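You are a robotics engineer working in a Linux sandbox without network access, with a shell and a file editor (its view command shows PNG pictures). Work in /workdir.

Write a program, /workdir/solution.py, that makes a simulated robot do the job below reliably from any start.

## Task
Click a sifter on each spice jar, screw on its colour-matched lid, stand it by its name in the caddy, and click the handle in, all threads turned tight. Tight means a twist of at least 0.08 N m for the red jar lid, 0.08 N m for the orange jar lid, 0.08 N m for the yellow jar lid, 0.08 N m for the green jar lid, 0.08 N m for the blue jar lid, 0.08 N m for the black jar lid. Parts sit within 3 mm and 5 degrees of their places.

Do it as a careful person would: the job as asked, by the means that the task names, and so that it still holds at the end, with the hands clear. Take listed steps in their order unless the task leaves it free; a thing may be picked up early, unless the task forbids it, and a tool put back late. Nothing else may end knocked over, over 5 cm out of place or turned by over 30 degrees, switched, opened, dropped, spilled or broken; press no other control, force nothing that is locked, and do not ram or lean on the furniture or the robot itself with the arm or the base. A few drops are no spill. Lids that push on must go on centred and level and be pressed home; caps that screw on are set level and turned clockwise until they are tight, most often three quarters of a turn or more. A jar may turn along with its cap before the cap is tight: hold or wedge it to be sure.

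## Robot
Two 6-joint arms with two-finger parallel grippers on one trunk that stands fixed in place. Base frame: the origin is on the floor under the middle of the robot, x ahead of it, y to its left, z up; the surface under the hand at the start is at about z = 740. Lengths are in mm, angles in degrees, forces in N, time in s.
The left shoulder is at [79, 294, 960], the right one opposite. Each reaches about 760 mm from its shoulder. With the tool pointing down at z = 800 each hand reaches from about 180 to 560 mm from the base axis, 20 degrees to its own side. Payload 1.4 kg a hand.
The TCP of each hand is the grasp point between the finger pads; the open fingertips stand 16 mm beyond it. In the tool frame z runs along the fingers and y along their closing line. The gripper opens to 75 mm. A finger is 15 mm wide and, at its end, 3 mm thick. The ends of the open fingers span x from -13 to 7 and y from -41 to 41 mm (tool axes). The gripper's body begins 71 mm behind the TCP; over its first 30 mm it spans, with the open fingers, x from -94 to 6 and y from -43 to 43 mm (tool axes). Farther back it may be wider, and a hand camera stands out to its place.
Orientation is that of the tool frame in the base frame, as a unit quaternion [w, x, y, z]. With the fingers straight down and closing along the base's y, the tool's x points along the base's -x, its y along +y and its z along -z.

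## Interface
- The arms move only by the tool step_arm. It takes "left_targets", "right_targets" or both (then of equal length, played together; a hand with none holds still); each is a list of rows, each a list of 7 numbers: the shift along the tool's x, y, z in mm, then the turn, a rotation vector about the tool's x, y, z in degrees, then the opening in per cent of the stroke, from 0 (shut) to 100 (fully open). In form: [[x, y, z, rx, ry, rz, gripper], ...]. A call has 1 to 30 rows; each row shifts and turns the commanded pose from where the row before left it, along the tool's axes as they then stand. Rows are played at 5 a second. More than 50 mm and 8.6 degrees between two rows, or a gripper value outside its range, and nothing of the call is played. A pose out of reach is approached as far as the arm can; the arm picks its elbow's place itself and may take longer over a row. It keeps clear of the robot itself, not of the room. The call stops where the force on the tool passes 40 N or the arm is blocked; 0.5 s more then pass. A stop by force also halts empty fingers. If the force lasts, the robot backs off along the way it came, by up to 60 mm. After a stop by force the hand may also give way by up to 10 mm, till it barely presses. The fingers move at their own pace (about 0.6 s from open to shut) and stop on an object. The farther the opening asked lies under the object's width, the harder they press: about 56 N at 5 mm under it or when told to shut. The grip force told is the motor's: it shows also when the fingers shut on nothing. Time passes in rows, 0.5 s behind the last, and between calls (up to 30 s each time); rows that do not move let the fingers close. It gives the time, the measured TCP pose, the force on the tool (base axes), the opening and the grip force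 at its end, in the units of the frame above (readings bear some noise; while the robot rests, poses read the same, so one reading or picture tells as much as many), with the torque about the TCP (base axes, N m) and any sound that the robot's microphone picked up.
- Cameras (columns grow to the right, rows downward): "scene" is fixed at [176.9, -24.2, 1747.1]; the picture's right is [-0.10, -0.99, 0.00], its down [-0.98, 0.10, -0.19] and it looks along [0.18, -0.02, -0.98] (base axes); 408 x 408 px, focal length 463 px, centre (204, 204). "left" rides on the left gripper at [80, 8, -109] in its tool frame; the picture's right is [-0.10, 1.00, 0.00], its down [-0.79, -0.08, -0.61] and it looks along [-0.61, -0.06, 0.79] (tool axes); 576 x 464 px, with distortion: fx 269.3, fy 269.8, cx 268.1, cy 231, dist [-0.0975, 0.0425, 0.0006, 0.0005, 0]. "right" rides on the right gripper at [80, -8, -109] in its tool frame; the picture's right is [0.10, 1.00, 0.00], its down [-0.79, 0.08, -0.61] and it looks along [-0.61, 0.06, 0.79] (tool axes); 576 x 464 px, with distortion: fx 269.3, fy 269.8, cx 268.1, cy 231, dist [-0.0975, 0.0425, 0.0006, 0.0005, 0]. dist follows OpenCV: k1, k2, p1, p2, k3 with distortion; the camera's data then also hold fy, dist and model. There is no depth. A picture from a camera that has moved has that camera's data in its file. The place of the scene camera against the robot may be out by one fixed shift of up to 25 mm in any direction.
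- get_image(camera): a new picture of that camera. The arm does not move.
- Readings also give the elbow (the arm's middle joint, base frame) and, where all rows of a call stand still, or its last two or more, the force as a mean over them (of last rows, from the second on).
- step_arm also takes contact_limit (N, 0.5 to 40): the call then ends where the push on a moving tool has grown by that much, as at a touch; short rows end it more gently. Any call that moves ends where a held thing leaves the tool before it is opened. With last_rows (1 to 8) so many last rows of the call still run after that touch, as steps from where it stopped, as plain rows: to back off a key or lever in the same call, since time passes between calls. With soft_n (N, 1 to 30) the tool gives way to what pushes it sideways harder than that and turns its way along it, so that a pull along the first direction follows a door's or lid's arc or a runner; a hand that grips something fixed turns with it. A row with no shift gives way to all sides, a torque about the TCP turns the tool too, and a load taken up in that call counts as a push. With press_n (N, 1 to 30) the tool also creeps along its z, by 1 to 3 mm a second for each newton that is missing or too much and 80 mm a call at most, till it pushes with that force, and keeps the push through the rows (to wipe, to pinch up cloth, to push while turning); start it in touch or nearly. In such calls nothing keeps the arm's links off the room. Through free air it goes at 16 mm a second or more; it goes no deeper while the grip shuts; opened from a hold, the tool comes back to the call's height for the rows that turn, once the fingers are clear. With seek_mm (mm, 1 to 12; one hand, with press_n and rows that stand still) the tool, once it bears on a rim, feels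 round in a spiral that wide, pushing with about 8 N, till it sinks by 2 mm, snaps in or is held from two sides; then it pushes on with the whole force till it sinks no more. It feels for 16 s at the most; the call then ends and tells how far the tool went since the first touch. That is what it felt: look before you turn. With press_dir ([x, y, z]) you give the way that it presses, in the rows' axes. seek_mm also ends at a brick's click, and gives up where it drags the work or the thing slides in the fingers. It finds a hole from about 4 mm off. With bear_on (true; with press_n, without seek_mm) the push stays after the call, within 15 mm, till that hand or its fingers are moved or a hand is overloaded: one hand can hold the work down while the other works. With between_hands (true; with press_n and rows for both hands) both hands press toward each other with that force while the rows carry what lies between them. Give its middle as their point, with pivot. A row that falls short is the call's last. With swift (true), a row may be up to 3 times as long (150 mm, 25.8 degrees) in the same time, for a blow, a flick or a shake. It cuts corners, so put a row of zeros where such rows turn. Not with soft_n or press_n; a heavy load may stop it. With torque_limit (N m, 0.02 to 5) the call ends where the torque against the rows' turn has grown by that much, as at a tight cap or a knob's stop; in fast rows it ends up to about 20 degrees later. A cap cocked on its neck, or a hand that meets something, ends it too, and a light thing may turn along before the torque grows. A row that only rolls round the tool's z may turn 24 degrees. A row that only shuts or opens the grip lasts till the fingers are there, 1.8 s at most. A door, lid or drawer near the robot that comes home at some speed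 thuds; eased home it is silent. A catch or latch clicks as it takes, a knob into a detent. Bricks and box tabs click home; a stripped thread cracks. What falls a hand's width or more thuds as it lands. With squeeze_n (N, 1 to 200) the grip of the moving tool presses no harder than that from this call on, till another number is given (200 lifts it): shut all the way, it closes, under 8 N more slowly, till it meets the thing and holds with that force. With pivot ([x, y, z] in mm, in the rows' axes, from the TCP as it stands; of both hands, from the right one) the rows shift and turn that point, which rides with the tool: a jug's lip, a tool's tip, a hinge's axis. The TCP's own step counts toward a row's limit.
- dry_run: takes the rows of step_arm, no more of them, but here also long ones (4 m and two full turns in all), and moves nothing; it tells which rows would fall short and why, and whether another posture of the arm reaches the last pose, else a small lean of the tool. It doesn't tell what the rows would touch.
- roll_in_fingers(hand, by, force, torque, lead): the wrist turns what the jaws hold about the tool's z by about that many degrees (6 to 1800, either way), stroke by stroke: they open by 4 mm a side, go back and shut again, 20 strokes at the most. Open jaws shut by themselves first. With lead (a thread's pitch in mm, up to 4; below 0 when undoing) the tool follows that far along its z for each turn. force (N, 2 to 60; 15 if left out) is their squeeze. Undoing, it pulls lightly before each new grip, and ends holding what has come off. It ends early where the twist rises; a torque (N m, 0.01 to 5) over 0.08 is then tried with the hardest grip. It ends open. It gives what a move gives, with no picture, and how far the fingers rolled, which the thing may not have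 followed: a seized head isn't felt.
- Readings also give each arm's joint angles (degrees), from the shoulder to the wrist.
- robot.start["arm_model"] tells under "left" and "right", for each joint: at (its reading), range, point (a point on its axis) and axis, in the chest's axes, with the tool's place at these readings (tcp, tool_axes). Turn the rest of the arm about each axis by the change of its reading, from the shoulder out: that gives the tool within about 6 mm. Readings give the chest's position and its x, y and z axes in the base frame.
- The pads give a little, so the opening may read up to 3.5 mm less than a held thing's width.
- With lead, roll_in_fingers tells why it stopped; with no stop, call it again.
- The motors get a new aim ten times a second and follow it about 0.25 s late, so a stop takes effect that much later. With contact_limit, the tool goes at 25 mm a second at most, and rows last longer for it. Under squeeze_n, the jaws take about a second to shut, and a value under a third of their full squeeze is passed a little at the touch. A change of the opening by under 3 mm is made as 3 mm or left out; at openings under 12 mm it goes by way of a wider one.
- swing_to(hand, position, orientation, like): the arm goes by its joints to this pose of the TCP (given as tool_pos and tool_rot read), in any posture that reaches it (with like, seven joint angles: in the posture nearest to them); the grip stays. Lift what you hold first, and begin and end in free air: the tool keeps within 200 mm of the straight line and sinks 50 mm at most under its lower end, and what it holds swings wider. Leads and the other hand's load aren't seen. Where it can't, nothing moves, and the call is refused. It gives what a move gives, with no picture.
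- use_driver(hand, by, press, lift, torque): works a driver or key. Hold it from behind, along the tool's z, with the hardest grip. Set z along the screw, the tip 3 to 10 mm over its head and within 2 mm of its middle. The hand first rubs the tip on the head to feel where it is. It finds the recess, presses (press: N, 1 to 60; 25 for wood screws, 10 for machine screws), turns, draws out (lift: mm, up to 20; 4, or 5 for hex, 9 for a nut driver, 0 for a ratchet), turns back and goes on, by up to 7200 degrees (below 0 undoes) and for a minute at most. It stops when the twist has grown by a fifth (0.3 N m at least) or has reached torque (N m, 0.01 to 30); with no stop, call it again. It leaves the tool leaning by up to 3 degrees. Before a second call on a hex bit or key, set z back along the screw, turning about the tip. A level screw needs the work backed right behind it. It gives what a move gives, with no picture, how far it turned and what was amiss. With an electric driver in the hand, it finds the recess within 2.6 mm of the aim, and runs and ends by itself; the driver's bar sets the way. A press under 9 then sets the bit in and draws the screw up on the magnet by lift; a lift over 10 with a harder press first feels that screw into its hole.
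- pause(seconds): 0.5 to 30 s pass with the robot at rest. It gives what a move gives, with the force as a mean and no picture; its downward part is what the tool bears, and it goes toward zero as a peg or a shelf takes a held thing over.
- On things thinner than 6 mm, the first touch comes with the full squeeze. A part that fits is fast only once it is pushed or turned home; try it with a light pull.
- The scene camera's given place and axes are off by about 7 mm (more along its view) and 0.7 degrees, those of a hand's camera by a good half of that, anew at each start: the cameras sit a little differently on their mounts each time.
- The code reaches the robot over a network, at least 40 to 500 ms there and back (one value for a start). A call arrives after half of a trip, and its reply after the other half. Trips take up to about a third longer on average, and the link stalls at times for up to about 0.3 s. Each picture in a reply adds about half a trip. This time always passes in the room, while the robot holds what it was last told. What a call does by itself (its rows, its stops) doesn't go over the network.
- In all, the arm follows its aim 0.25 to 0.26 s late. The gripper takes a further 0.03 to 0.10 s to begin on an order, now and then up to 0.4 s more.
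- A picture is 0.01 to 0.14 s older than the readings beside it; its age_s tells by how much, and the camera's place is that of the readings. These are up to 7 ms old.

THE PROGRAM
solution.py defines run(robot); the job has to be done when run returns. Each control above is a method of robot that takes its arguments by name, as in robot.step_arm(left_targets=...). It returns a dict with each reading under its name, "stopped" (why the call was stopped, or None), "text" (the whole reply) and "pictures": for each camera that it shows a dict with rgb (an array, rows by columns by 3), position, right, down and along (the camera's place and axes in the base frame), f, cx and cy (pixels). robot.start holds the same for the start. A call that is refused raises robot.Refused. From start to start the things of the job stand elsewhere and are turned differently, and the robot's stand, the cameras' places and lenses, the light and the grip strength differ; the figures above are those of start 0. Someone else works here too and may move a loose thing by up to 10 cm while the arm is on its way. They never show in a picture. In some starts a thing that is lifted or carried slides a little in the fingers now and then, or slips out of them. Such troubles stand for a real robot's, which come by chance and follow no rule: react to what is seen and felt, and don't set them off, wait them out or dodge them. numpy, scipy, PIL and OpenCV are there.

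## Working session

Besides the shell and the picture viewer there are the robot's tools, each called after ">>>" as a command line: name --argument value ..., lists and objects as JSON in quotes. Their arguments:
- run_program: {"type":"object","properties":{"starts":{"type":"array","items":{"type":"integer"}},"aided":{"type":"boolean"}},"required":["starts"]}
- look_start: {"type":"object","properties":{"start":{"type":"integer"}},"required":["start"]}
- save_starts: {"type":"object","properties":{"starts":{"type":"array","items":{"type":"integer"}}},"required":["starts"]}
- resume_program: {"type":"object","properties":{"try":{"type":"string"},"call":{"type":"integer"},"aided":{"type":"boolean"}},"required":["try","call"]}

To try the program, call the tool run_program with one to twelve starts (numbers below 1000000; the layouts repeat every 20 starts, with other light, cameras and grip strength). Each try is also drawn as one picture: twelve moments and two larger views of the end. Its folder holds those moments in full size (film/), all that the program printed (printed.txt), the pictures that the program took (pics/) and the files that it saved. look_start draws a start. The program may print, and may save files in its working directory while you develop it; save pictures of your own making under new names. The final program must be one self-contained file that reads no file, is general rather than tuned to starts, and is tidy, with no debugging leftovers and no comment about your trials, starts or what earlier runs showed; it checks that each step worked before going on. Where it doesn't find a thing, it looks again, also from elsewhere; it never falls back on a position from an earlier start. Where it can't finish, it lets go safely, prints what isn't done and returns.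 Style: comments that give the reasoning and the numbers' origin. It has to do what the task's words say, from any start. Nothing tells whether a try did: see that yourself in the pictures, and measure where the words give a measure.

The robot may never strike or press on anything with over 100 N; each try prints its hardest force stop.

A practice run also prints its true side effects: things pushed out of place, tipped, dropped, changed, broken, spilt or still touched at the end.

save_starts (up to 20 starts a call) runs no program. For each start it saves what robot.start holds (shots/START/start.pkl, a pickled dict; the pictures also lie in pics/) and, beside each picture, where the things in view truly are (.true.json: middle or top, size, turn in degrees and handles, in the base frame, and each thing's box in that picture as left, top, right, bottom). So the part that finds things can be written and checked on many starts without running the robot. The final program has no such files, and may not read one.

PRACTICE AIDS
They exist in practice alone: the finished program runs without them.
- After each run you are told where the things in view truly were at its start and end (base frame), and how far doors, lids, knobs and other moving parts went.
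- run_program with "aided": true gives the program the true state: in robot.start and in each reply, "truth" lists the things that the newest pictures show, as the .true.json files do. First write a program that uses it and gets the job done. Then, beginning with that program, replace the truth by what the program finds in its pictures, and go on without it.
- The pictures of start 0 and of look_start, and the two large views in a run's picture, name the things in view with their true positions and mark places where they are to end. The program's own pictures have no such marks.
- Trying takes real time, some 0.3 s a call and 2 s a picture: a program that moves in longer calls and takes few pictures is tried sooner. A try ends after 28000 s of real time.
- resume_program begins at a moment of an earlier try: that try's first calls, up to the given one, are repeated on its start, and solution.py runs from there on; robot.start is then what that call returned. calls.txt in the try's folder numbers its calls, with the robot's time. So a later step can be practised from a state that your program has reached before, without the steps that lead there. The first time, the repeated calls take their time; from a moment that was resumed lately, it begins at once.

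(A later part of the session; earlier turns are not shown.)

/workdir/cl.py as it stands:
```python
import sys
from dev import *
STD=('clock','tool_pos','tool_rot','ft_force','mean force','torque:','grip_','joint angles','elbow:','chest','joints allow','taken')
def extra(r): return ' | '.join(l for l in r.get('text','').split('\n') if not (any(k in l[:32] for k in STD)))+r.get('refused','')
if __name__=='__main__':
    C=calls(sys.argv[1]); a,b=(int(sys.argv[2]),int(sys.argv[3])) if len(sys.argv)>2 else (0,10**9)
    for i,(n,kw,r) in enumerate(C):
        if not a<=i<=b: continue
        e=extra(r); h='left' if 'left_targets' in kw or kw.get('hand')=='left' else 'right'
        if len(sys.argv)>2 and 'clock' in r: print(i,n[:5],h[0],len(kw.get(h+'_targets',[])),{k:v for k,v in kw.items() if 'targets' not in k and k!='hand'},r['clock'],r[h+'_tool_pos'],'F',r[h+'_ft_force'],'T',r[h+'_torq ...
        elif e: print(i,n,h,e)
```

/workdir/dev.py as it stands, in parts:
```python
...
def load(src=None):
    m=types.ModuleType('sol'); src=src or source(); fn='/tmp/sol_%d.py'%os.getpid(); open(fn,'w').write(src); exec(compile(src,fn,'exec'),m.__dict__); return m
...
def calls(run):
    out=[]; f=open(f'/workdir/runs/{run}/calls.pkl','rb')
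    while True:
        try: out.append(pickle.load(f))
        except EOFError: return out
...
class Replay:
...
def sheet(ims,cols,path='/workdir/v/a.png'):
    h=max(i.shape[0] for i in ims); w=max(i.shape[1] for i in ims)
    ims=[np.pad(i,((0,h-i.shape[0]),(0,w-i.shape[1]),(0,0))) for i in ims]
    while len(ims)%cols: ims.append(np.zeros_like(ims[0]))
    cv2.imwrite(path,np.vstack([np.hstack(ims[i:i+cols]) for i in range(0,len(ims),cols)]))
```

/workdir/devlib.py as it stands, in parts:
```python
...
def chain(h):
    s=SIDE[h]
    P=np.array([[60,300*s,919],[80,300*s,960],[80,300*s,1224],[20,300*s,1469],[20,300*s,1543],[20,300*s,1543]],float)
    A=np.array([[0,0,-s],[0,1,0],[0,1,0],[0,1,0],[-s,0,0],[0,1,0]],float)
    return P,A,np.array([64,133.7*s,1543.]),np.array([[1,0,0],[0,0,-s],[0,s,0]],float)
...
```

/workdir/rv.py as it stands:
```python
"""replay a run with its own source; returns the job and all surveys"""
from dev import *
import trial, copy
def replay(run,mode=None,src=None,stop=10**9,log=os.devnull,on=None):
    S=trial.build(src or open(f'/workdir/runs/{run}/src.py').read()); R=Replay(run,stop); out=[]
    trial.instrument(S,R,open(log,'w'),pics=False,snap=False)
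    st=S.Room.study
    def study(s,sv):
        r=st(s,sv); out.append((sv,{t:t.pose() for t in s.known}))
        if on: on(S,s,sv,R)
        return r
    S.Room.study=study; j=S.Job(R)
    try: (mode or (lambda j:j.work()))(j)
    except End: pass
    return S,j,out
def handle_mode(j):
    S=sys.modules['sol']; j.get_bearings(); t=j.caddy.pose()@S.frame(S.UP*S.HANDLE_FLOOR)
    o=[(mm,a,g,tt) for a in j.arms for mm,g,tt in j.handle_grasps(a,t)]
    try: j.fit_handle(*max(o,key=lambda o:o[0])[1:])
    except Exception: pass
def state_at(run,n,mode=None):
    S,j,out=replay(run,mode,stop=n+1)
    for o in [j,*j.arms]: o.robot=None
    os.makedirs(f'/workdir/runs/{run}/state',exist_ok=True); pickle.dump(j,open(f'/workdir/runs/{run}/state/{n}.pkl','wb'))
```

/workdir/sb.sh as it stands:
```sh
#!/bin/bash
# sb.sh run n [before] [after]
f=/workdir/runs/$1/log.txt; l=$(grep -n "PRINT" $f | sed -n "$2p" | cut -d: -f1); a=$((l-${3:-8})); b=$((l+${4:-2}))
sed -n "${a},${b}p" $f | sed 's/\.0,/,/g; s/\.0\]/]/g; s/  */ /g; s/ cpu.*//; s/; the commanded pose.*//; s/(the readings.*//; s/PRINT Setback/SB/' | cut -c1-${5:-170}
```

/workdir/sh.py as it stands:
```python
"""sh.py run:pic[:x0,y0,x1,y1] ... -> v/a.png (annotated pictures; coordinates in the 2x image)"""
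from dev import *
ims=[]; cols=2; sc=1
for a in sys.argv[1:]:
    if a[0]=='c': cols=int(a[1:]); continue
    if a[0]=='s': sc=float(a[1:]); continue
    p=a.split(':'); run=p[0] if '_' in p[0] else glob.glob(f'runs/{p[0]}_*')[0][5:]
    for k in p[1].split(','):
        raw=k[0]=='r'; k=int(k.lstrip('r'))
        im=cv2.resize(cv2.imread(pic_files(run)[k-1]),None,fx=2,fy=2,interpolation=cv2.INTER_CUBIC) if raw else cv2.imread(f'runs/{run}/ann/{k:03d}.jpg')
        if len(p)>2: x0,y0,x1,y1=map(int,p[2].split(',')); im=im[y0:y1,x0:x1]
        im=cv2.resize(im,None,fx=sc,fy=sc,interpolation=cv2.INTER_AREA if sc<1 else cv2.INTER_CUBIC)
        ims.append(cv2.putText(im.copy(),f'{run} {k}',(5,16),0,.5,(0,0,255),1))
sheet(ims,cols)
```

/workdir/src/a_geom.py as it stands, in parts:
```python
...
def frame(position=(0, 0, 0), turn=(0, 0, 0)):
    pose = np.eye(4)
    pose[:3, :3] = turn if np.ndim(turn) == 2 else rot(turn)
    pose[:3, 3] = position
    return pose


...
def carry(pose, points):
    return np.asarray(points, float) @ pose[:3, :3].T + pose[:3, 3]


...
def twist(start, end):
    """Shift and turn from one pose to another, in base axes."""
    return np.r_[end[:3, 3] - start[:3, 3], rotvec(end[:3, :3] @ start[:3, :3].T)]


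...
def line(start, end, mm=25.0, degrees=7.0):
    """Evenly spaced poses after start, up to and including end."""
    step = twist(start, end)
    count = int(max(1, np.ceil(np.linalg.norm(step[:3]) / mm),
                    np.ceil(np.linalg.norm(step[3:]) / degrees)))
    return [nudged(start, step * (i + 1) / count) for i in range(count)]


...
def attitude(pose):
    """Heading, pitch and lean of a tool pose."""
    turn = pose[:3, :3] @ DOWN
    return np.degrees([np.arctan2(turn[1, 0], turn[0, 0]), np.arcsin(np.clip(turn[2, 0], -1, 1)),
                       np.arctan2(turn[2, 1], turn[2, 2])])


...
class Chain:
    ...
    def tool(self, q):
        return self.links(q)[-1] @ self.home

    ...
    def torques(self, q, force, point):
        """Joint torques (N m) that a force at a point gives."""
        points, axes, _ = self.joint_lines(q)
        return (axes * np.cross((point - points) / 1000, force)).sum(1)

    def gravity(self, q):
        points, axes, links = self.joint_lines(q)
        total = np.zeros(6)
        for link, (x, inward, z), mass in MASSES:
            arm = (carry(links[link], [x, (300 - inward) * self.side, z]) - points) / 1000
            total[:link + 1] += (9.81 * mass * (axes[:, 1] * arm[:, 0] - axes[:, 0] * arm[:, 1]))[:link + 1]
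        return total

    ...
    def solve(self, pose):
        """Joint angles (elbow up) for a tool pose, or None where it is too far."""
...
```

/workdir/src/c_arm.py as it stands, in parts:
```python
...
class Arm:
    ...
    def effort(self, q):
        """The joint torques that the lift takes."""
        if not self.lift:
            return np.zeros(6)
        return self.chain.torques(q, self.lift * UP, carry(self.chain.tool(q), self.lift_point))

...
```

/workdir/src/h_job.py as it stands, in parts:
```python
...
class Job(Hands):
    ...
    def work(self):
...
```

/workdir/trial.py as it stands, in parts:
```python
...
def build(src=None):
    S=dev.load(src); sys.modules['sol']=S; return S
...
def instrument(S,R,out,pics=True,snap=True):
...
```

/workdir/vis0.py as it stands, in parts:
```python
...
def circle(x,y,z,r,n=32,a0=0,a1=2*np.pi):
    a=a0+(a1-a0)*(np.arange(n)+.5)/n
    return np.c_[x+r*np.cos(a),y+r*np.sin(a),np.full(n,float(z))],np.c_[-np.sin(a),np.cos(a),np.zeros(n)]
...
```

```bash
cd /workdir; cat > t8.py <<'E'
"""collect joint-level data of all follow() calls by replaying"""
from rv import *
run=sys.argv[1]
src=open(f'runs/{run}/src.py').read()
S=trial.build(src); R=Replay(run); trial.instrument(S,R,open(os.devnull,'w'),pics=False,snap=False)
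D=[]
fo=S.Arm.follow
def follow(a,path,rest=0):
    q0=a.q.copy(); fr=a.friction.copy(); dr=a.droop.copy(); import inspect
    who=inspect.stack()[1].function
    way,past=fo(a,path,rest)
    aim=a.chain.solve(a.aim)
    D.append(dict(n=R.n,hand=a.hand,who=who,q0=q0,goal=path[-1],q=a.q.copy(),aim=aim,fr=fr,dr=dr,held=a.held.kind if a.held else None,lift=a.lift,eff=a.effort(a.q),grav=a.chain.gravity(a.q),way=way,path=np.array(path),
      unit=a.chain.torques(a.q,S.UP,S.carry(a.chain.tool(a.q),a.lift_point)),force=a.force.copy(),fast=bool(a.held and a.held.fast)))
    return way,past
S.Arm.follow=follow
try: S.Job(R).work()
except End: pass
except Exception as e: print('EXC',e)
pickle.dump(D,open(f'/tmp/j_{run}.pkl','wb')); print(run,len(D),R.n,len(R.c))
E
export OMP_NUM_THREADS=1; time (for s in 60 61 62 64 65 68 70 71; do echo 020_start$s; done | xargs -P2 -n1 python3 t8.py)
```

```text
Setback: the black jar isn't to be seen in its place.
Setback: the left arm stopped short: out of reach.
The job is done.
020_start60 323 678 679
Setback: the green jar doesn't lie in the fingers as it should.
Setback: the green jar isn't to be seen in its place.
Setback: the caddy isn't to be seen in its place.
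Setback: the stand isn't to be seen in its place.
The job is done.
020_start61 340 731 732
Setback: the sifter isn't to be seen in its place.
Setback: the right arm stopped short: stopped in row 6 (right hand): the arm was blocked; the commanded pose is now the measured one.
Setback: the yellow jar isn't to be seen in its place.
Setback: the right arm stopped short: stopped in row 8 (right hand): the arm was blocked (hand on something outside); the commanded pose is now the measured one.
Setback: the right arm stopped short: stopped in row 8 (right hand): the arm was blocked; the commanded pose is now the measured one.
Setback: the yellow jar isn't to be seen in its place.
Setback: the right arm stopped short: stopped in row 4 (right hand): the arm was blocked (hand on something outside); the commanded pose is now the measured one.
Setback: the right arm stopped short: stopped in row 8 (right hand): the arm was blocked; the commanded pose is now the measured one.
Setback: the right arm stopped short: stopped in row 6 (right hand): the arm was blocked (hand on something outside); the commanded pose is now the measured one.
Setback: the yellow jar isn't to be seen in its place.
Setback: the yellow jar isn't to be seen in its place.
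Setback: the yellow jar isn't to be seen in its place.
Setback: the yellow jar isn't to be seen in its place.
Setback: the yellow jar isn't to be seen in its place.
Setback: the yellow jar isn't to be seen in its place.
Setback: the black jar isn't to be seen in its place.
Setback: the right arm stopped short: out of reach.
Setback: the left arm stopped short: out of reach.
Setback: the yellow jar keeps landing on the rim of the caddy.
Setback: the left arm stopped short: out of reach.
The job is done.
020_start62 504 981 982
Setback: the sifter didn't click on the orange jar.
Setback: the green jar keeps landing on the rim of the caddy.
Setback: the blue jar keeps landing on the rim of the caddy.
Setback: the fingers shut to 0 mm on the blue jar.
Setback: the caddy isn't to be seen in its place.
Setback: the black jar keeps landing on the rim of the caddy.
Setback: the black jar keeps landing on the rim of the caddy.
Setback: the black jar doesn't lie in the fingers as it should.
Setback: the black jar isn't to be seen in its place.
Setback: the orange jar keeps landing on the rim of the caddy.
Setback: the orange jar has been moved.
Setback: the orange jar doesn't lie in the fingers as it should.
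Setback: the orange jar isn't to be seen in its place.
Setback: the orange jar keeps landing on the rim of the caddy.
Setback: the orange jar isn't to be seen in its place.
Setback: the orange jar keeps landing on the rim of the caddy.
Setback: the yellow jar doesn't lie in the fingers as it should.
Setback: the yellow jar has been moved.
Setback: the yellow jar doesn't lie in the fingers as it should.
Setback: the yellow jar isn't to be seen in its place.
Setback: the left arm stopped short: stopped in row 13 (left hand): the force on the tool passed its limit at 40 N (the readings are from after the stop); the commanded pose is now the measured one.
Setback: the stand has been moved.
Setback: out of the left arm's reach.
Setback: the stand isn't to be seen in its place.
Setback: out of the left arm's reach.
Setback: the left arm stopped short: stopped in row 2 (left hand): the force on the tool passed its limit at 40 N (the readings are from after the stop); the commanded pose is now the measured one.
Setback: the left arm stopped short: stopped in row 2 (left hand): the force on the tool passed its limit at 40 N (the readings are from after the stop); the commanded pose is now the measured one.
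Setback: the left arm stopped short: stopped in row 4 (left hand): the force on the tool passed its limit at 40 N (the readings are from after the stop); the commanded pose is now the measured one.
Setback: out of the left arm's reach.
Setback: the stand isn't to be seen in its place.
Setback: the stand isn't to be seen in its place.
Setback: the handle keeps landing on the rim of the stand.
Setback: the stand isn't to be seen in its place.
Not done: the handle isn't clicked in.
020_start64 1040 1745 1746
Setback: the right arm stopped short: out of reach.
Setback: the right arm stopped short: stopped in row 3 (right hand): the force on the tool passed its limit at 40 N (the readings are from after the stop); the commanded pose is now the measured one.
Setback: the right arm stopped short: stopped in row 3 (right hand): the force on the tool passed its limit at 42 N (the readings are from after the stop); the commanded pose is now the measured one.
Setback: the blue jar isn't to be seen in its place.
Setback: the right arm stopped short: stopped in row 5 (right hand): the force on the tool passed its limit at 40 N (the readings are from after the stop); the commanded pose is now the measured one.
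Setback: the right arm stopped short: out of reach.
Setback: the right arm stopped short: stopped in row 7 (right hand): the held thing left the tool; the commanded pose is now the measured one.
Setback: the red jar isn't to be seen in its place.
Setback: the red jar has been moved.
Setback: the right arm stopped short: out of reach.
The job is done.
020_start65 336 742 743
Setback: the right arm stopped short: stopped in row 6 (right hand): the held thing left the tool; the commanded pose is now the measured one.
Setback: the red lid has been moved.
Setback: the blue jar doesn't lie in the fingers as it should.
Setback: the blue jar isn't to be seen in its place.
Setback: the left arm stopped short: stopped in row 11 (left hand): the held thing left the tool; the commanded pose is now the measured one.
Setback: the red jar keeps landing on the rim of the caddy.
The job is done.
020_start68 447 870 871
Setback: the fingers shut to 0 mm on the red lid.
Setback: the red jar isn't to be seen in its place.
The red jar can't be found.
Setback: the black jar keeps landing on the rim of the caddy.
Setback: the black jar doesn't lie in the fingers as it should.
Setback: the black jar isn't to be seen in its place.
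Setback: the blue jar keeps landing on the rim of the caddy.
Setback: the blue jar isn't to be seen in its place.
Setback: the orange jar doesn't lie in the fingers as it should.
Setback: the orange jar isn't to be seen in its place.
Setback: the left arm stopped short: stopped in row 15 (left hand): the held thing left the tool; the commanded pose is now the measured one.
The orange jar can't be found.
Not done: the red jar lacks its tight lid, place in the caddy; the orange jar lacks its place in the caddy; the handle isn't clicked in.
020_start70 535 1004 1005
Setback: the green jar has been moved.
The job is done.
020_start71 312 679 680
real	4m23.927s
user	8m25.906s
sys	0m2.760s
```

```bash
cd /workdir; cat > t9.py <<'E'
import pickle,glob,numpy as np
np.set_printoptions(precision=2,suppress=True,linewidth=200)
D=pickle.load(open('/tmp/j_020_start64.pkl','rb'))
for d in D:
    if 576<=d['n']<=593: print(d['n'],d['who'],'want',d['goal']-d['q0'],'aim-q',d['aim']-d['q'],'q-goal',d['q']-d['goal'],'F',d['force'])
print(d['fr'],d['dr'])
d=[d for d in D if d['n']==584][0]; print(d['fr'],d['dr'],d['eff'],d['unit'],d['q'])
# regression of aim-q for joints that moved clearly in the last part of the path
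for f in sorted(glob.glob('/tmp/j_020*.pkl')):
    D=pickle.load(open(f,'rb'))
    for hand in ('left','right'):
        out=[]
        for j in range(6):
            X=[];y=[]
            for d in D:
                if d['hand']!=hand or d['aim'] is None or abs(d['force']).max()>8 or d['who']!='glide': continue
                p=np.vstack([d['q0'],d['path']])[:,j]; k=max(0,len(p)-4)
                if abs(p[-1]-p[k])<1 or np.sign(p[-1]-p[-2])!=np.sign(p[-1]-p[k]): continue
                w=np.sign(p[-1]-p[k]); X.append([w,1,d['unit'][j]*(d['held']=='jar')]); y.append(d['aim'][j]-d['q'][j])
            X=np.array(X);y=np.array(y)
            if len(y)<12: out.append('--'); continue
            ok=np.ones(len(y),bool)
            for _ in range(3):
                c=np.linalg.solve(X[ok].T@X[ok]+np.diag([0,0,1e-4]),X[ok].T@y[ok]); r=y-X@c; ok=abs(r)<3*1.5*np.median(abs(r))+.05
            out.append('f%.2f d%+.2f W%+.1f s%.2f'%(c[0],c[1],c[2]/np.degrees(1/(80 if j<3 else 10)),r[ok].std()))
        print(f[-6:-4],hand[0],' | '.join(out))
E
python3 t9.py | sed 's/0\.\([0-9]\)/.\1/g'
```

```text
577 glide want [ 59.42  53.45 -98.98  44.98  -1.38   .1 ] aim-q [-.2  -.07 -3.54  .38  .15 -.15] q-goal [ .39 -.79  2.88 -1.14 -.24  .57] F [ 2.3  1.  -1.8]
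579 glide want [-.52  .41  1.34 -2.76  .15 -.55] aim-q [-.4   1.87 -3.55  .53  .48 -.41] q-goal [ .39 -1.03  2.83 -1.24 -.31  .4 ] F [3.1 2.5 2.1]
581 steer want [-.67  .43 -1.25  0.    0.   -.53] aim-q [-.66  1.96 -3.97  .55  .14 -.44] q-goal [ .57 -.99  2.36 -.83 -.05  .42] F [1.6 .6 .7]
582 steer want [-.59  .42 -1.21  0.    0.   -.44] aim-q [-.7   1.85 -3.73  .38 -.02 -.57] q-goal [ .61 -.88  2.12 -.67  .1   .55] F [.8 .1 .4]
583 steer want [-.56  .42 -1.2   0.    0.   -.51] aim-q [-.64  1.76 -3.52  .21  .15 -.61] q-goal [ .55 -.79  1.91 -.51 -.06  .59] F [.5 .2 1.5]
584 steer want [-.57  .45 -1.23  0.    0.   -.61] aim-q [-.59  1.61 -3.23  .4   .2  -.47] q-goal [ .5  -.64  1.62 -.7  -.11  .45] F [-.7 -1.7 -.5]
585 steer want [-.5   2.69 -0.   -2.18  0.   -.46] aim-q [-.54  4.11 -2.54 -1.4   .15 -.42] q-goal [ .51 -3.13  1.35  .76 -.07  .45] F [2.  2.  8.9]
587 glide want [-.61  2.97 -7.15  5.05  .37 -.39] aim-q [-.57  2.35 -4.32  1.35  .31 -.4 ] q-goal [ .48 -1.37  2.72 -1.25 -.12  .38] F [-4.9 -4.4 -2.6]
589 steer want [-.57  .82 -1.31  0.    0.   -.42] aim-q [-.55  1.96 -3.93  .87  .22 -.47] q-goal [ .46 -.93  2.27 -1.12 -.13  .46] F [-.2 -.9 -.5]
590 steer want [-.51  0.   -.58  0.    0.   -.48] aim-q [-.58  1.09 -3.56  .69  .13 -.46] q-goal [ .49 -.98  1.9  -.96 -.04  .44] F [-2.8 -1.6 -2.3]
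591 steer want [-.51  .44 -.67  0.    0.   -.47] aim-q [-.52  1.32 -2.64  .32  .19 -.42] q-goal [ .43 -.28  .97 -.6  -.1   .4 ] F [-1.4 -1.9 -.9]
592 steer want [-.47  0.   -.24  0.    0.   -.45] aim-q [-.66  .24 -2.04 -.19 -.07 -.39] q-goal [ .57 -.12  .37 -.09  .15  .37] F [ 1.  -.2 -.6]
593 steer want [-.51 -0.    5.44 -5.82  0.    0.  ] aim-q [-.57  2.44 -.4  -2.28  .18  .13] q-goal [ .48 -2.33 -.38  1.58 -.09  .05] F [2.9 2.4 7.7]
[.19 .99 1.09 1.02 .26 .38] [-.11  .44 -.64  .59 -.38 -.01]
[.12 .89 .42 .37 .1  .2 ] [ .03  .54 -.93  .07  .13  .17] [ 0.   -.64 -.37 -.06 -.01  0.  ] [ 0.   -.53 -.3  -.05 -.01  0.  ] [34.13 58.51 45.64 54.68 89.36  3.83]
60 l f.31 d+.02 W+.0 s.10 | f.86 d-.16 W+.6 s.34 | f.53 d-.01 W+4.5 s.28 | f.52 d-.04 W+.2 s.28 | -- | --
60 r f.16 d-.23 W+.0 s.27 | f.73 d-.01 W+1.1 s.36 | f.55 d-.51 W+2.2 s.74 | f.56 d+.43 W+.4 s.53 | -- | f.44 d-.05 W+.2 s.29
61 l f.23 d+.10 W+.0 s.15 | f.85 d+.02 W+1.2 s.31 | f.41 d-.54 W+3.3 s.72 | f.26 d-.03 W+1.6 s.44 | -- | --
61 r f.17 d+.23 W+.0 s.34 | f.87 d+.33 W-1.5 s.41 | f.76 d-.79 W+8.4 s.86 | f.46 d+.26 W+.6 s.52 | -- | f.33 d+.13 W+1.0 s.22
62 l f.28 d-.05 W+.0 s.11 | f.77 d-.29 W-.3 s.36 | f.63 d-.16 W+1.3 s.37 | f.40 d+.27 W+1.8 s.42 | -- | f.34 d-.00 W+.6 s.17
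62 r f.27 d+.11 W+.0 s.19 | f.91 d-.64 W+.4 s.62 | f.72 d-.52 W-1.7 s.76 | f.38 d+.66 W+3.1 s1.05 | f.71 d+.83 W-1.4 s.47 | f.51 d-.13 W+.0 s.23
64 l f.30 d-.05 W+.0 s.18 | f2.07 d+1.62 W+9.0 s2.33 | f2.65 d-3.54 W-19.2 s3.96 | f1.82 d+1.67 W+6.2 s2.32 | f.81 d+.24 W+.5 s.81 | f.95 d+.47 W+.1 s.28
64 r f.08 d-.48 W+.0 s.57 | f1.00 d+.52 W+1.5 s.57 | f.50 d-.11 W-.0 s.91 | f.26 d-.92 W+.1 s1.04 | f.59 d+.03 W+1.7 s.27 | f.34 d-.08 W-2.2 s.48
65 l -- | f.93 d+.06 W+.0 s.19 | f.34 d-.24 W+.0 s.50 | f.29 d+.16 W+.0 s.32 | -- | --
65 r f.32 d+.05 W+.0 s.29 | f.79 d-.08 W+1.2 s.31 | f.47 d-.13 W+.0 s.41 | f.37 d-.01 W+.6 s.41 | -- | f.42 d-.02 W+.1 s.27
68 l f.25 d+.04 W+.0 s.13 | f.72 d-.25 W+.0 s.38 | f.87 d-.59 W+.0 s.94 | f.58 d+.30 W+.0 s.72 | -- | --
68 r f.17 d-.04 W+.0 s.15 | f.72 d+.09 W-3.2 s.54 | f.86 d-1.22 W+14.3 s1.37 | f.81 d+1.41 W+1.4 s1.28 | -- | f.38 d+.21 W+.6 s.21
70 l f.20 d-.02 W+.0 s.13 | f.78 d-.01 W+1.1 s.39 | f.73 d-.13 W+1.6 s.72 | f.45 d+.03 W+1.8 s.47 | -- | f.41 d-.02 W+.0 s.18
70 r f.51 d+.60 W+.0 s.46 | f.85 d-.17 W-2.2 s.65 | f.73 d-.27 W+9.4 s.83 | f.60 d+.07 W-.1 s.60 | f.70 d+.74 W+1.6 s.52 | f.48 d+.54 W+.8 s.46
71 l f.38 d+.16 W+.0 s.18 | f.86 d+.08 W-.8 s.30 | f.53 d-.08 W+3.4 s.56 | f.50 d-.26 W+.1 s.38 | -- | --
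71 r f.20 d-.05 W+.0 s.20 | f.81 d-.13 W-.4 s.35 | f.58 d-.27 W+6.7 s.55 | f.37 d+.18 W-1.1 s.34 | -- | f.40 d+.14 W+.3 s.26
```

```bash
cd /workdir; cat > t10.py <<'E'
import pickle,glob,numpy as np,dev,cv2,sys
S=dev.load()
FR=np.array([.25,.8,.52,.38,.38,.4])
ims=[]
for s in (60,61,64,68,70,71):
    D=pickle.load(open(f'/tmp/j_020_start{s}.pkl','rb'))
    for hand in ('right','left'):
        ch=S.Chain(hand); im=np.full((200,900,3),255,np.uint8); cv2.line(im,(0,100),(900,100),(0,0,0))
        N=max(d['n'] for d in D)
        for d in D:
            if d['hand']!=hand or d['aim'] is None or abs(d['force']).max()>6 or d['who']!='glide': continue
            exp=d['q']+d['way']*FR+S.GIVE*d['eff']
            t=S.twist(ch.tool(exp),ch.tool(d['aim']))
            for v,c in zip(t[:3],((0,0,255),(0,160,0),(255,0,0))): cv2.circle(im,(int(d['n']*890/N),int(100-v*7)),2,c,-1)
        for n in range(0,N,100): cv2.putText(im,str(n),(int(n*890/N),195),0,.35,(0,0,0))
        cv2.putText(im,f'{s} {hand}',(5,15),0,.5,(0,0,0)); ims.append(im)
dev.sheet(ims,2)
E
python3 t10.py
```

```text
(no output)
```

View /workdir/v/a.png

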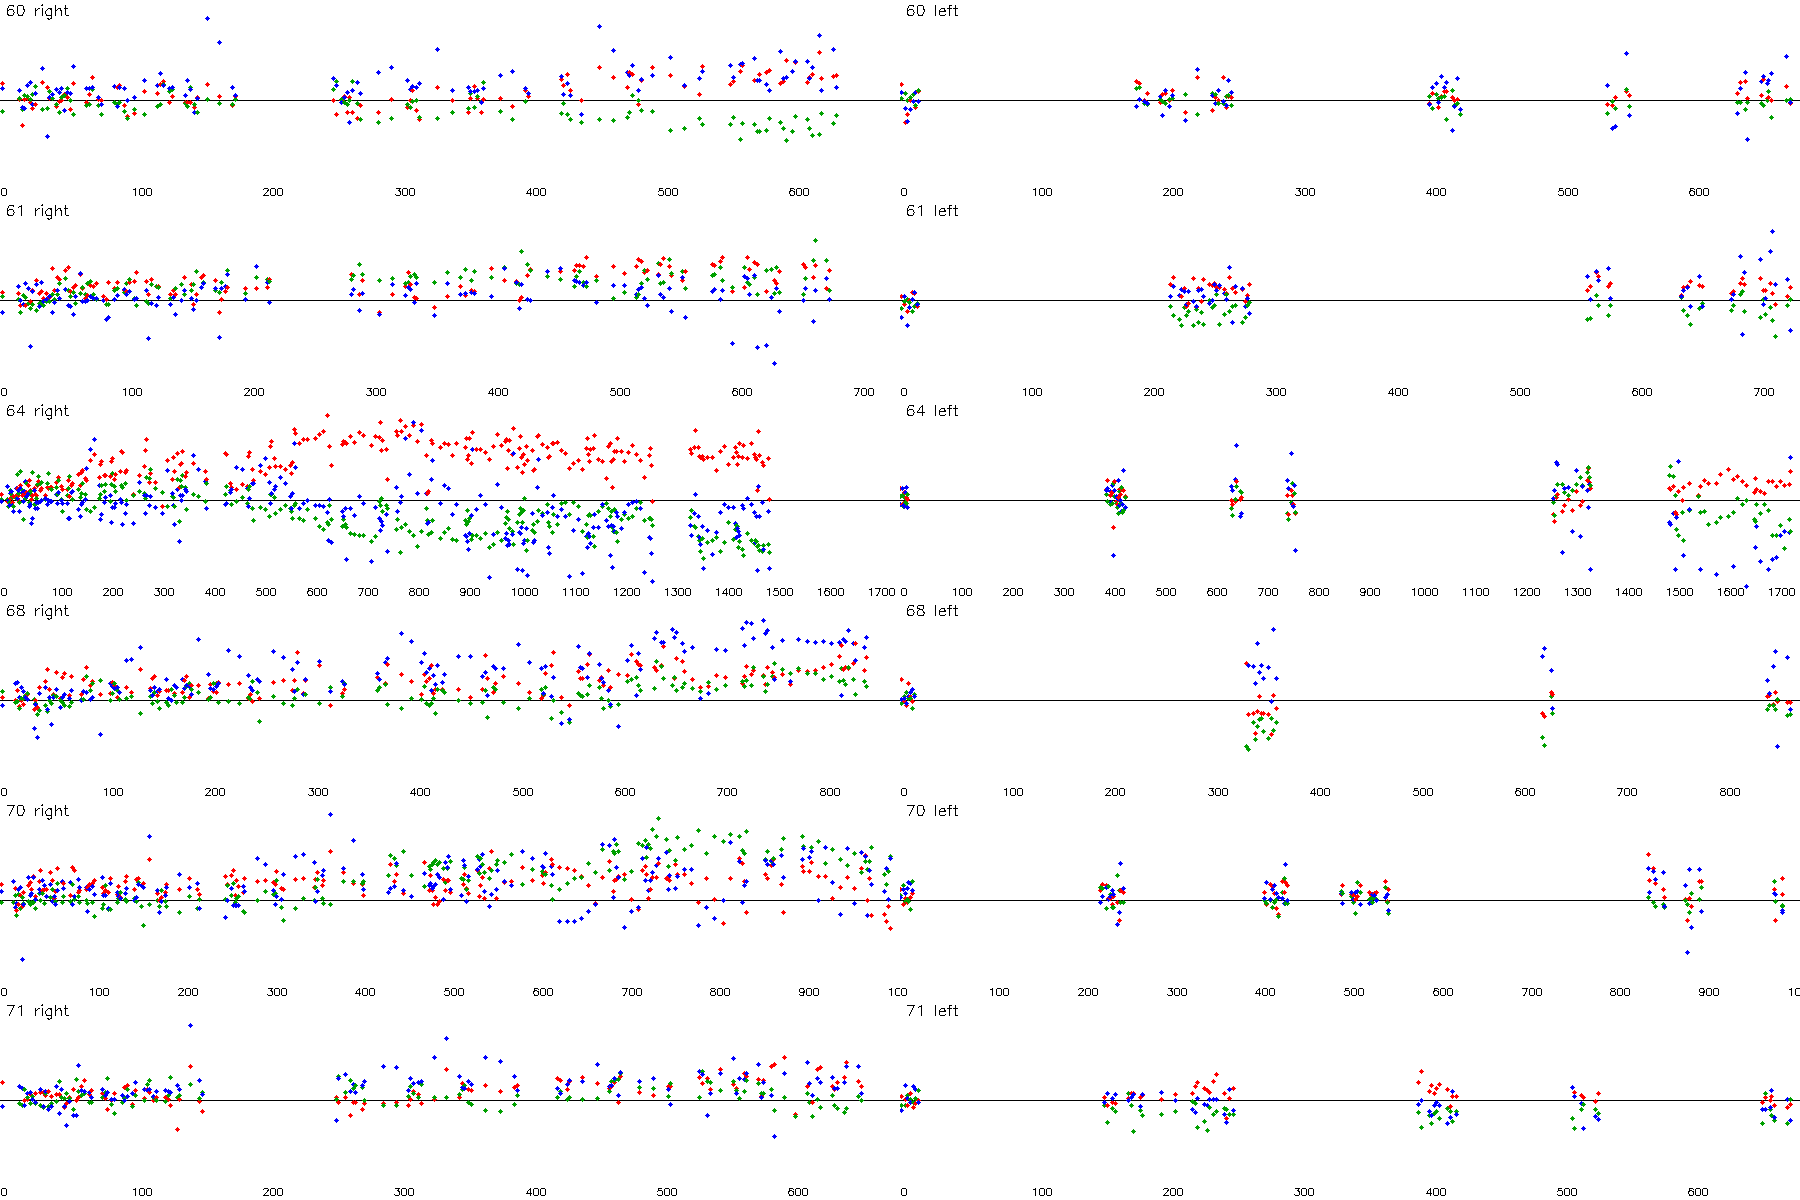

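```bash
cd /workdir
./sb.sh 020_start70 1 20 1 150; ./sb.sh 020_start64 1 9 12 150; ./sb.sh 020_start61 3 7 6 150
```

```text
[442|1002] settled [-3.7 -3.1 -2.1] rot [ 0.5 0.3 -0.1]
[444|1005] clasped w=44.8 local [-5.4 -0. 19. ]
[444|1005] insert R red jar 81.3 67.0
[446|1011] pic 79 right n=3 sup=0.99 dhand [-0.1 0.3 0. ] held 1.00 d[-0.8 -0. -0.2 -0. -0.2 0. ]
[448|1014] pic 80 right n=3 sup=0.93 dhand [ 0.2 -0.4 0.2] held 0.93 d[-0. -0. 0. -0. -0.1 0. ]
[452|1022] settled [ 0.1 -2.8 -0.1] rot [ 0.6 -0.1 -0.1]
[454|1026] bear F=4 miss [ 1.3 -5.9 7.9] z=74.9 hd=93 ft [-1.1 -0.4 9.2] tq=0.050 w=44.8 
[456|1028] pic 81 right n=3 sup=0.95 dhand [-0.2 -0.2 -0. ] held 0.13 d[-0. 0. 0. -0. -0. 0.]
[457|1028] pic 82 right n=3 sup=0.93 dhand [-0.1 0. 0.1] held 0.93 d[-3.7 0.1 -0.8 0. -9.2 0. ]
[461|1037] settled [ 0.8 -1.4 1.4] rot [0.8 0.3 0.3]
[463|1042] bear F=4 miss [ 1. -1.6 7.4] z=74.2 hd=93 ft [0.3 0.3 9.1] tq=0.020 w=44.5 
[465|1044] pic 83 right n=3 sup=0.90 dhand [-0. 0.2 0. ] held 0.90 d[-0.7 0. 0.5 0.1 -1.7 0. ]
[469|1051] settled [-0.6 -1.1 -0.7] rot [0.7 0.1 0.2]
[471|1056] bear F=4 miss [ 1.1 -2. 4.6] z=72.2 hd=93 ft [-1.4 -0.5 9.6] tq=0.040 w=44.2 
[471|1056] turn_lid R red jar (-107.3,92.7)
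[472|1060] bear F=10 miss [ 6. -10.3 -1.2] z=69.6 hd=27 ft [-1. -0.2 10.1] tq=0.080 w=44.2 
[473|1063] bear F=10 miss [ -9.2 -14.7 1.1] z=70.0 hd=-40 ft [-0.1 -1.8 9.5] tq=0.050 w=44.2 
[474|1066] bear F=10 miss [-19.4 -0.8 0.1] z=69.4 hd=-107 ft [-0.4 -1.1 11.7] tq=0.060 w=44.2 
[475|1068] bear F=0 miss [-3.2 0.6 -0.5] z=68.9 hd=-107 ft [ 1.6 -0.7 1.6] tq=0.030 w=44.2 
[480|1083] settled [-0.4 -2.5 -0.9] rot [ 0.2 -0.2 -0. ]
[482|1087] SB: the fingers shut to 0 mm on the red lid.
[484|1090] --- next (plan 0.0s)
[140|267] insert R orange jar 80.0 73.0
[142|273] pic 37 right n=5 sup=0.92 dhand [0. 0.5 0. ] held 0.89 d[-0.2 0.1 -0.6 -0. 0.3 -0. ]
[144|275] pic 38 right n=5 sup=0.92 dhand [-0.1 -0. 0.7] held 0.96 d[ 0.5 0. -0.5 -0. 1. -0. ]
[148|280] settled [-2. -0.5 -1.6] rot [-0.2 1.2 -0.1]
[150|284] bear F=4 miss [-0.3 -0.2 1.3] z=73.7 hd=18 ft [0.1 0.3 3. ] tq=0.000 w=36.5 
[150|284] press_home R [ 407. -373.2 829. ] (22,27,32)
[151|286] bear F=0 miss [-0.6 -0.3 -0.7] z=71.6 hd=18 ft [0.8 1. 0.5] tq=0.010 w=36.2 
[152|289] bear F=0 miss [-0.4 -0.1 -0.7] z=71.6 hd=18 ft [-1.1 0. 0.2] tq=0.040 w=36.2 
[153|291] bear F=0 miss [-0.4 -0.3 -0.6] z=71.7 hd=18 ft [ 2. -0.3 -0.2] tq=-0.010 w=36.2 
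[153|291] SB: the sifter didn't click on the orange jar.
[153|291] put_back R
[153|291] set_down R [ 300. -240. 740.] 104.0
[155|298] pic 39 right n=2 sup=0.86 dhand [-0.5 -0.2 -0. ] held 0.89 d[-0.3 0. -0.7 0. -0.4 0. ]
[159|304] pic 40 right n=2 sup=0.93 dhand [-0.3 0.2 -0. ]
[159|304] --- next (plan 0.6s)
[159|304] click_sifter sifter black jar R 0 103.8 -37.9
[159|304] pick R sifter 0 103.8
[161|308] pic 41 right n=2 sup=0.94 dhand [ 0.6 -0.8 0.2]
[164|312] settled [-1.2 -0.3 0.1] rot [0.2 0.2 0.7]
[166|314] clasped w=36.2 local [-1.1 -0. 17.6]
[166|314] insert R black jar 80.0 73.0
[169|323] pic 42 right n=3 sup=0.93 dhand [-0. 0.6 0.2] held 0.93 d[ 0.3 0. -0.4 0. 0.6 -0. ]
[679|1528] fit_handle L [ 5.2 2.9 141. ] [0. 0. 7.]
[683|1544] pic 123 left n=5 sup=0.84 dhand [0.2 0.6 0.2]
[685|1549] settled [ 0.8 -0.4 -0.3] rot [-0. -0.4 -0.1]
[687|1551] clasped w=17.1 local [ 63.1 -64. 106.6]
[688|1554] insert L caddy 30.0 9.0
[690|1560] pic 124 left n=5 sup=0.82 dhand [-0.4 -0.9 -0.4] held 0.66 d[-0.2 0.5 -0.1 -0.3 -0.2 0.2]
[692|1563] pic 125 left n=5 sup=0.88 dhand [-0.2 -0.9 0.7] held 0.66 d[ 0.3 -0. -0.4 0. 0.1 0. ]
[692|1563] SB: the caddy isn't to be seen in its place.
[692|1563] put_back L
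[692|1563] insert L stand 22.0 4.0
[694|1570] pic 126 left n=4 sup=0.77 dhand [ 0.4 1.8 -0.1] held 0.65 d[ 0.1 0.3 0. -0.1 0.1 0.1] MISSED stand
[694|1570] SB: the stand isn't to be seen in its place.
[694|1570] put_back L
[694|1570] insert L stand 22.0 4.0
```

```bash
cd /workdir; python3 cl.py 020_start62 | grep "out of reach" | cut -c1-220;  python3 cl.py 020_start65 | grep "out of reach\|left the" | cut -c1-220; ./sb.sh 020_start60 1 3 3 150; ./sb.sh 020_start60 2 6 3 150; ./sb.sh 020_start64 21 9 1 150
```

```text
744 step_arm right right hand out of reach, approached as far as the arm can: row 1 (row 1: the arm can't take that pose from this posture; short by 0.0 mm and 3.0 degrees) | stops so far: 6
766 step_arm left left hand out of reach, approached as far as the arm can: row 15 (row 15: the arm would meet the robot's body; short by 5.0 mm and 1.0 degrees) | stops so far: 6
885 step_arm left left hand out of reach, approached as far as the arm can: row 1 (row 1: the arm can't take that pose from this posture; short by 0.0 mm and 4.0 degrees) | stops so far: 6
70 step_arm right right hand out of reach, approached as far as the arm can: row 28 (row 28: the arm would meet the robot's body; short by 5.0 mm and 1.0 degrees)
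571 step_arm right right hand out of reach, approached as far as the arm can: row 3 (row 3: the arm would meet the robot's body; short by 2.0 mm and 3.0 degrees) | stops so far: 3, the hardest at 42 N
617 step_arm right stops so far: 3, the hardest at 42 N | stopped in row 7 (right hand): the held thing left the tool; the commanded pose is now the measured one
665 step_arm right right hand out of reach, approached as far as the arm can: row 13 (row 13: the arm would meet the robot's body; short by 4.0 mm and 0.0 degrees) | stops so far: 3, the hardest at 42 N
[353|685] bear F=30 miss [-3.4 5.7 1.9] z=59.6 hd=-22 ft [-0.7 0.9 29.2] tq=0.280 w=45.1 
[354|687] bear F=0 miss [-1. 1.5 0. ] z=59.7 hd=-23 ft [ 3.8 -2. 1.1] tq=0.030 w=45.1 
[357|689] pic 64 right n=3 sup=0.94 dhand [ 0.3 1. -0. ] MISSED black jar
[357|689] SB: the black jar isn't to be seen in its place.
[357|689] overview
[359|693] pic 65 scene n=12 sup=0.87 MOVED black jar[ 4.6 -2. 0. ]
[359|693] --- next (plan 0.3s)
[642|1251] clasped w=44.5 local [24.5 0. 78.3]
[642|1251] insert L caddy 30.0 8.0
[644|1257] pic 107 left n=4 sup=0.95 dhand [-0.9 -0. -0.9] held 0.95 d[-0.2 0.5 -0.8 -0.3 0.1 0.1]
[646|1259] pic 108 left n=4 sup=0.93 dhand [-0.1 -0.5 0.6] held 0.93 d[ 0.1 0. -0.2 -0. 0. 0. ]
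[650|1265] settled [0.2 0.8 0.8] rot [ 0.3 -0.3 -0.5]
[652|1270] bear F=4 miss [-0.3 0.3 0.8] z=8.6 hd=-63 ft [ 1.1 -1.9 1.8] tq=0.040 w=44.5 
[653|1272] SB: the left arm stopped short: out of reach.
[653|1272] --- next (plan 0.5s)
[653|1272] fit_handle L [ 0.9 3.3 142.8] [0. 0. 7.]
[656|1276] pic 109 left n=3 sup=0.88 dhand [-0.1 -0.7 -0.3]
[1502|2729] settled [-1.4 2. 1.7] rot [ 0.2 0.9 -0.1]
[1504|2735] bear F=4 miss [-0.3 2.9 1.1] z=9.1 hd=-45 ft [0.2 0.1 6.3] tq=-0.010 w=45.1 
[1507|2737] pic 265 right n=3 sup=0.95 dhand [-0.2 -0.2 -0.5]
[1507|2737] --- next (plan 0.3s)
[1507|2737] fit_handle L [ 2.5 3.6 142.3] [0. 0. 7.]
[1510|2748] pic 266 left n=3 sup=0.75 dhand [-0.5 -0.1 -0.4]
[1513|2754] settled [-3.1 -1.6 1.5] rot [ 0.5 0. -0. ]
[1515|2756] clasped w=16.8 local [ 23.4 -64.9 127.6]
[1516|2758] insert L caddy 30.0 9.0
[1517|2762] SB: the left arm stopped short: stopped in row 13 (left hand): the force on the tool passed its limit at 40 N 
[1517|2762] put_back L
```

```bash
cd /workdir; for a in "65 70" "65 571" "65 665" "62 766" "69 361"; do set -- $a; python3 - $1 $2 <<'E'
import sys,dev,re,numpy as np
S=dev.load(); c=dev.calls('020_start'+sys.argv[1]); n=int(sys.argv[2]); _,kw,r=c[n]; h='left' if 'left_targets' in kw else 'right'
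w,x,y,z=r[h+'_tool_rot']; s=np.linalg.norm([x,y,z]); P=S.frame(r[h+'_tool_pos'],np.degrees(2*np.arctan2(s,w))*np.array([x,y,z])/s)
print(sys.argv[1:],h,len(kw[h+'_targets']),'pos',P[:3,3],'att',S.attitude(P),'w',r[h+'_grip_width'],'J',np.round(r[h+'_joint angles']),'cam',S.carry(P,[88,0,-118]),'rail',S.carry(P,[[8,62,-60],[8,-62,-60],[-94,62,-60],[-94,-62,-60]]).round().tolist(),'elbow',r[h+'_elbow'])
L=open(f'runs/020_start{sys.argv[1]}/log.txt').read().split('\n')
print('   ',[l[:70] for l in L if re.match(r'\[(\d+)',l) and n-6<=int(re.match(r'\[(\d+)',l)[1])<n and 'pic ' not in l][-2:])
E
done; python3 sh.py c3 s0.55 020_start61:124,125,126 020_start64:266,267 020_start60:64
```

```text
['65', '70'] right 29 pos [ 243.9 -359.4  861.4] att [-18.87  10.53  -1.05] w 36.4 J [-17. -12.   0. 142.  39.  91.   2.] cam [ 142.33 -322.41  961.31] rail [[247.0, -294.0, 918.0], [206.0, -411.0, 920.0], [342.0, -326.0, 936.0], [301.0, -443.0, 939.0]] elbow [29.0, -289.9, 1218.9]
    ['[69|133]   clasped w=36.4 local [ 0.9  0.  17.5]', '[69|133] insert R  black jar 80.0 73.0']
['65', '571'] right 5 pos [ 230.9 -220.6  818.4] att [-70.77   1.12  -1.18] w 44.5 J [ 13.  -4.   0. 148.  37.  91.  83.] cam [ 203.45 -134.56  934.64] rail [[288.0, -191.0, 877.0], [171.0, -232.0, 879.0], [321.0, -287.0, 879.0], [204.0, -328.0, 881.0]] elbow [60.9, -300.0, 1223.1]
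    ['[569|1094]   bear F=30 miss [-1.3  3.9 -0.1] z=62.4 hd=-41 ft [ 0.2  2', '[570|1096]   bear F=30 miss [-1.1  3.  -0.3] z=61.9 hd=-60 ft [ 1.1  1']
['65', '665'] right 13 pos [ 235.1 -220.4  867.1] att [24.52 10.93 -0.5 ] w 60.5 J [ 25. -13.   0. 142.  40.  90.   0.] cam [ 135.71 -264.61  966.27] rail [[192.0, -171.0, 924.0], [243.0, -284.0, 925.0], [283.0, -130.0, 943.0], [334.0, -243.0, 944.0]] elbow [25.1, -315.9, 1217.0]
    ['[664|1254] stand_in_well orange jar R 10 25.4 67.2', '[664|1254] pick R orange jar 10 25.4']
['62', '766'] left 16 pos [267.3 262.6 865.2] att [-10.27  21.73   1.74] w 60.7 J [ 12. -19.   0. 148.  30.  92.   1.] cam [143.26 281.43 942.18] rail [[248.0, 327.0, 920.0], [227.0, 205.0, 916.0], [341.0, 310.0, 957.0], [321.0, 188.0, 954.0]] elbow [-5.0, 314.0, 1208.9]
    ['[765|1495] stand_in_well green jar L 20 -10.2 -53.0', '[765|1495] pick L green jar 20 -10.2']
['69', '361'] left 8 pos [ 259.  -108.2  822.8] att [29.42 -1.29 -1.32] w 44.3 J [58. 46.  0. 77. 56. 89. 87.] cam [ 183.35 -147.74  942.73] rail [[222.0, -56.0, 882.0], [283.0, -164.0, 884.0], [311.0, -6.0, 879.0], [372.0, -114.0, 882.0]] elbow [170.9, 122.0, 1143.9]
    ['[360|647]   clasped w=44.3 local [-1.6 -0.  21.3]', '[360|647] turn_lid L green jar (-162.4,37.6)']
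```

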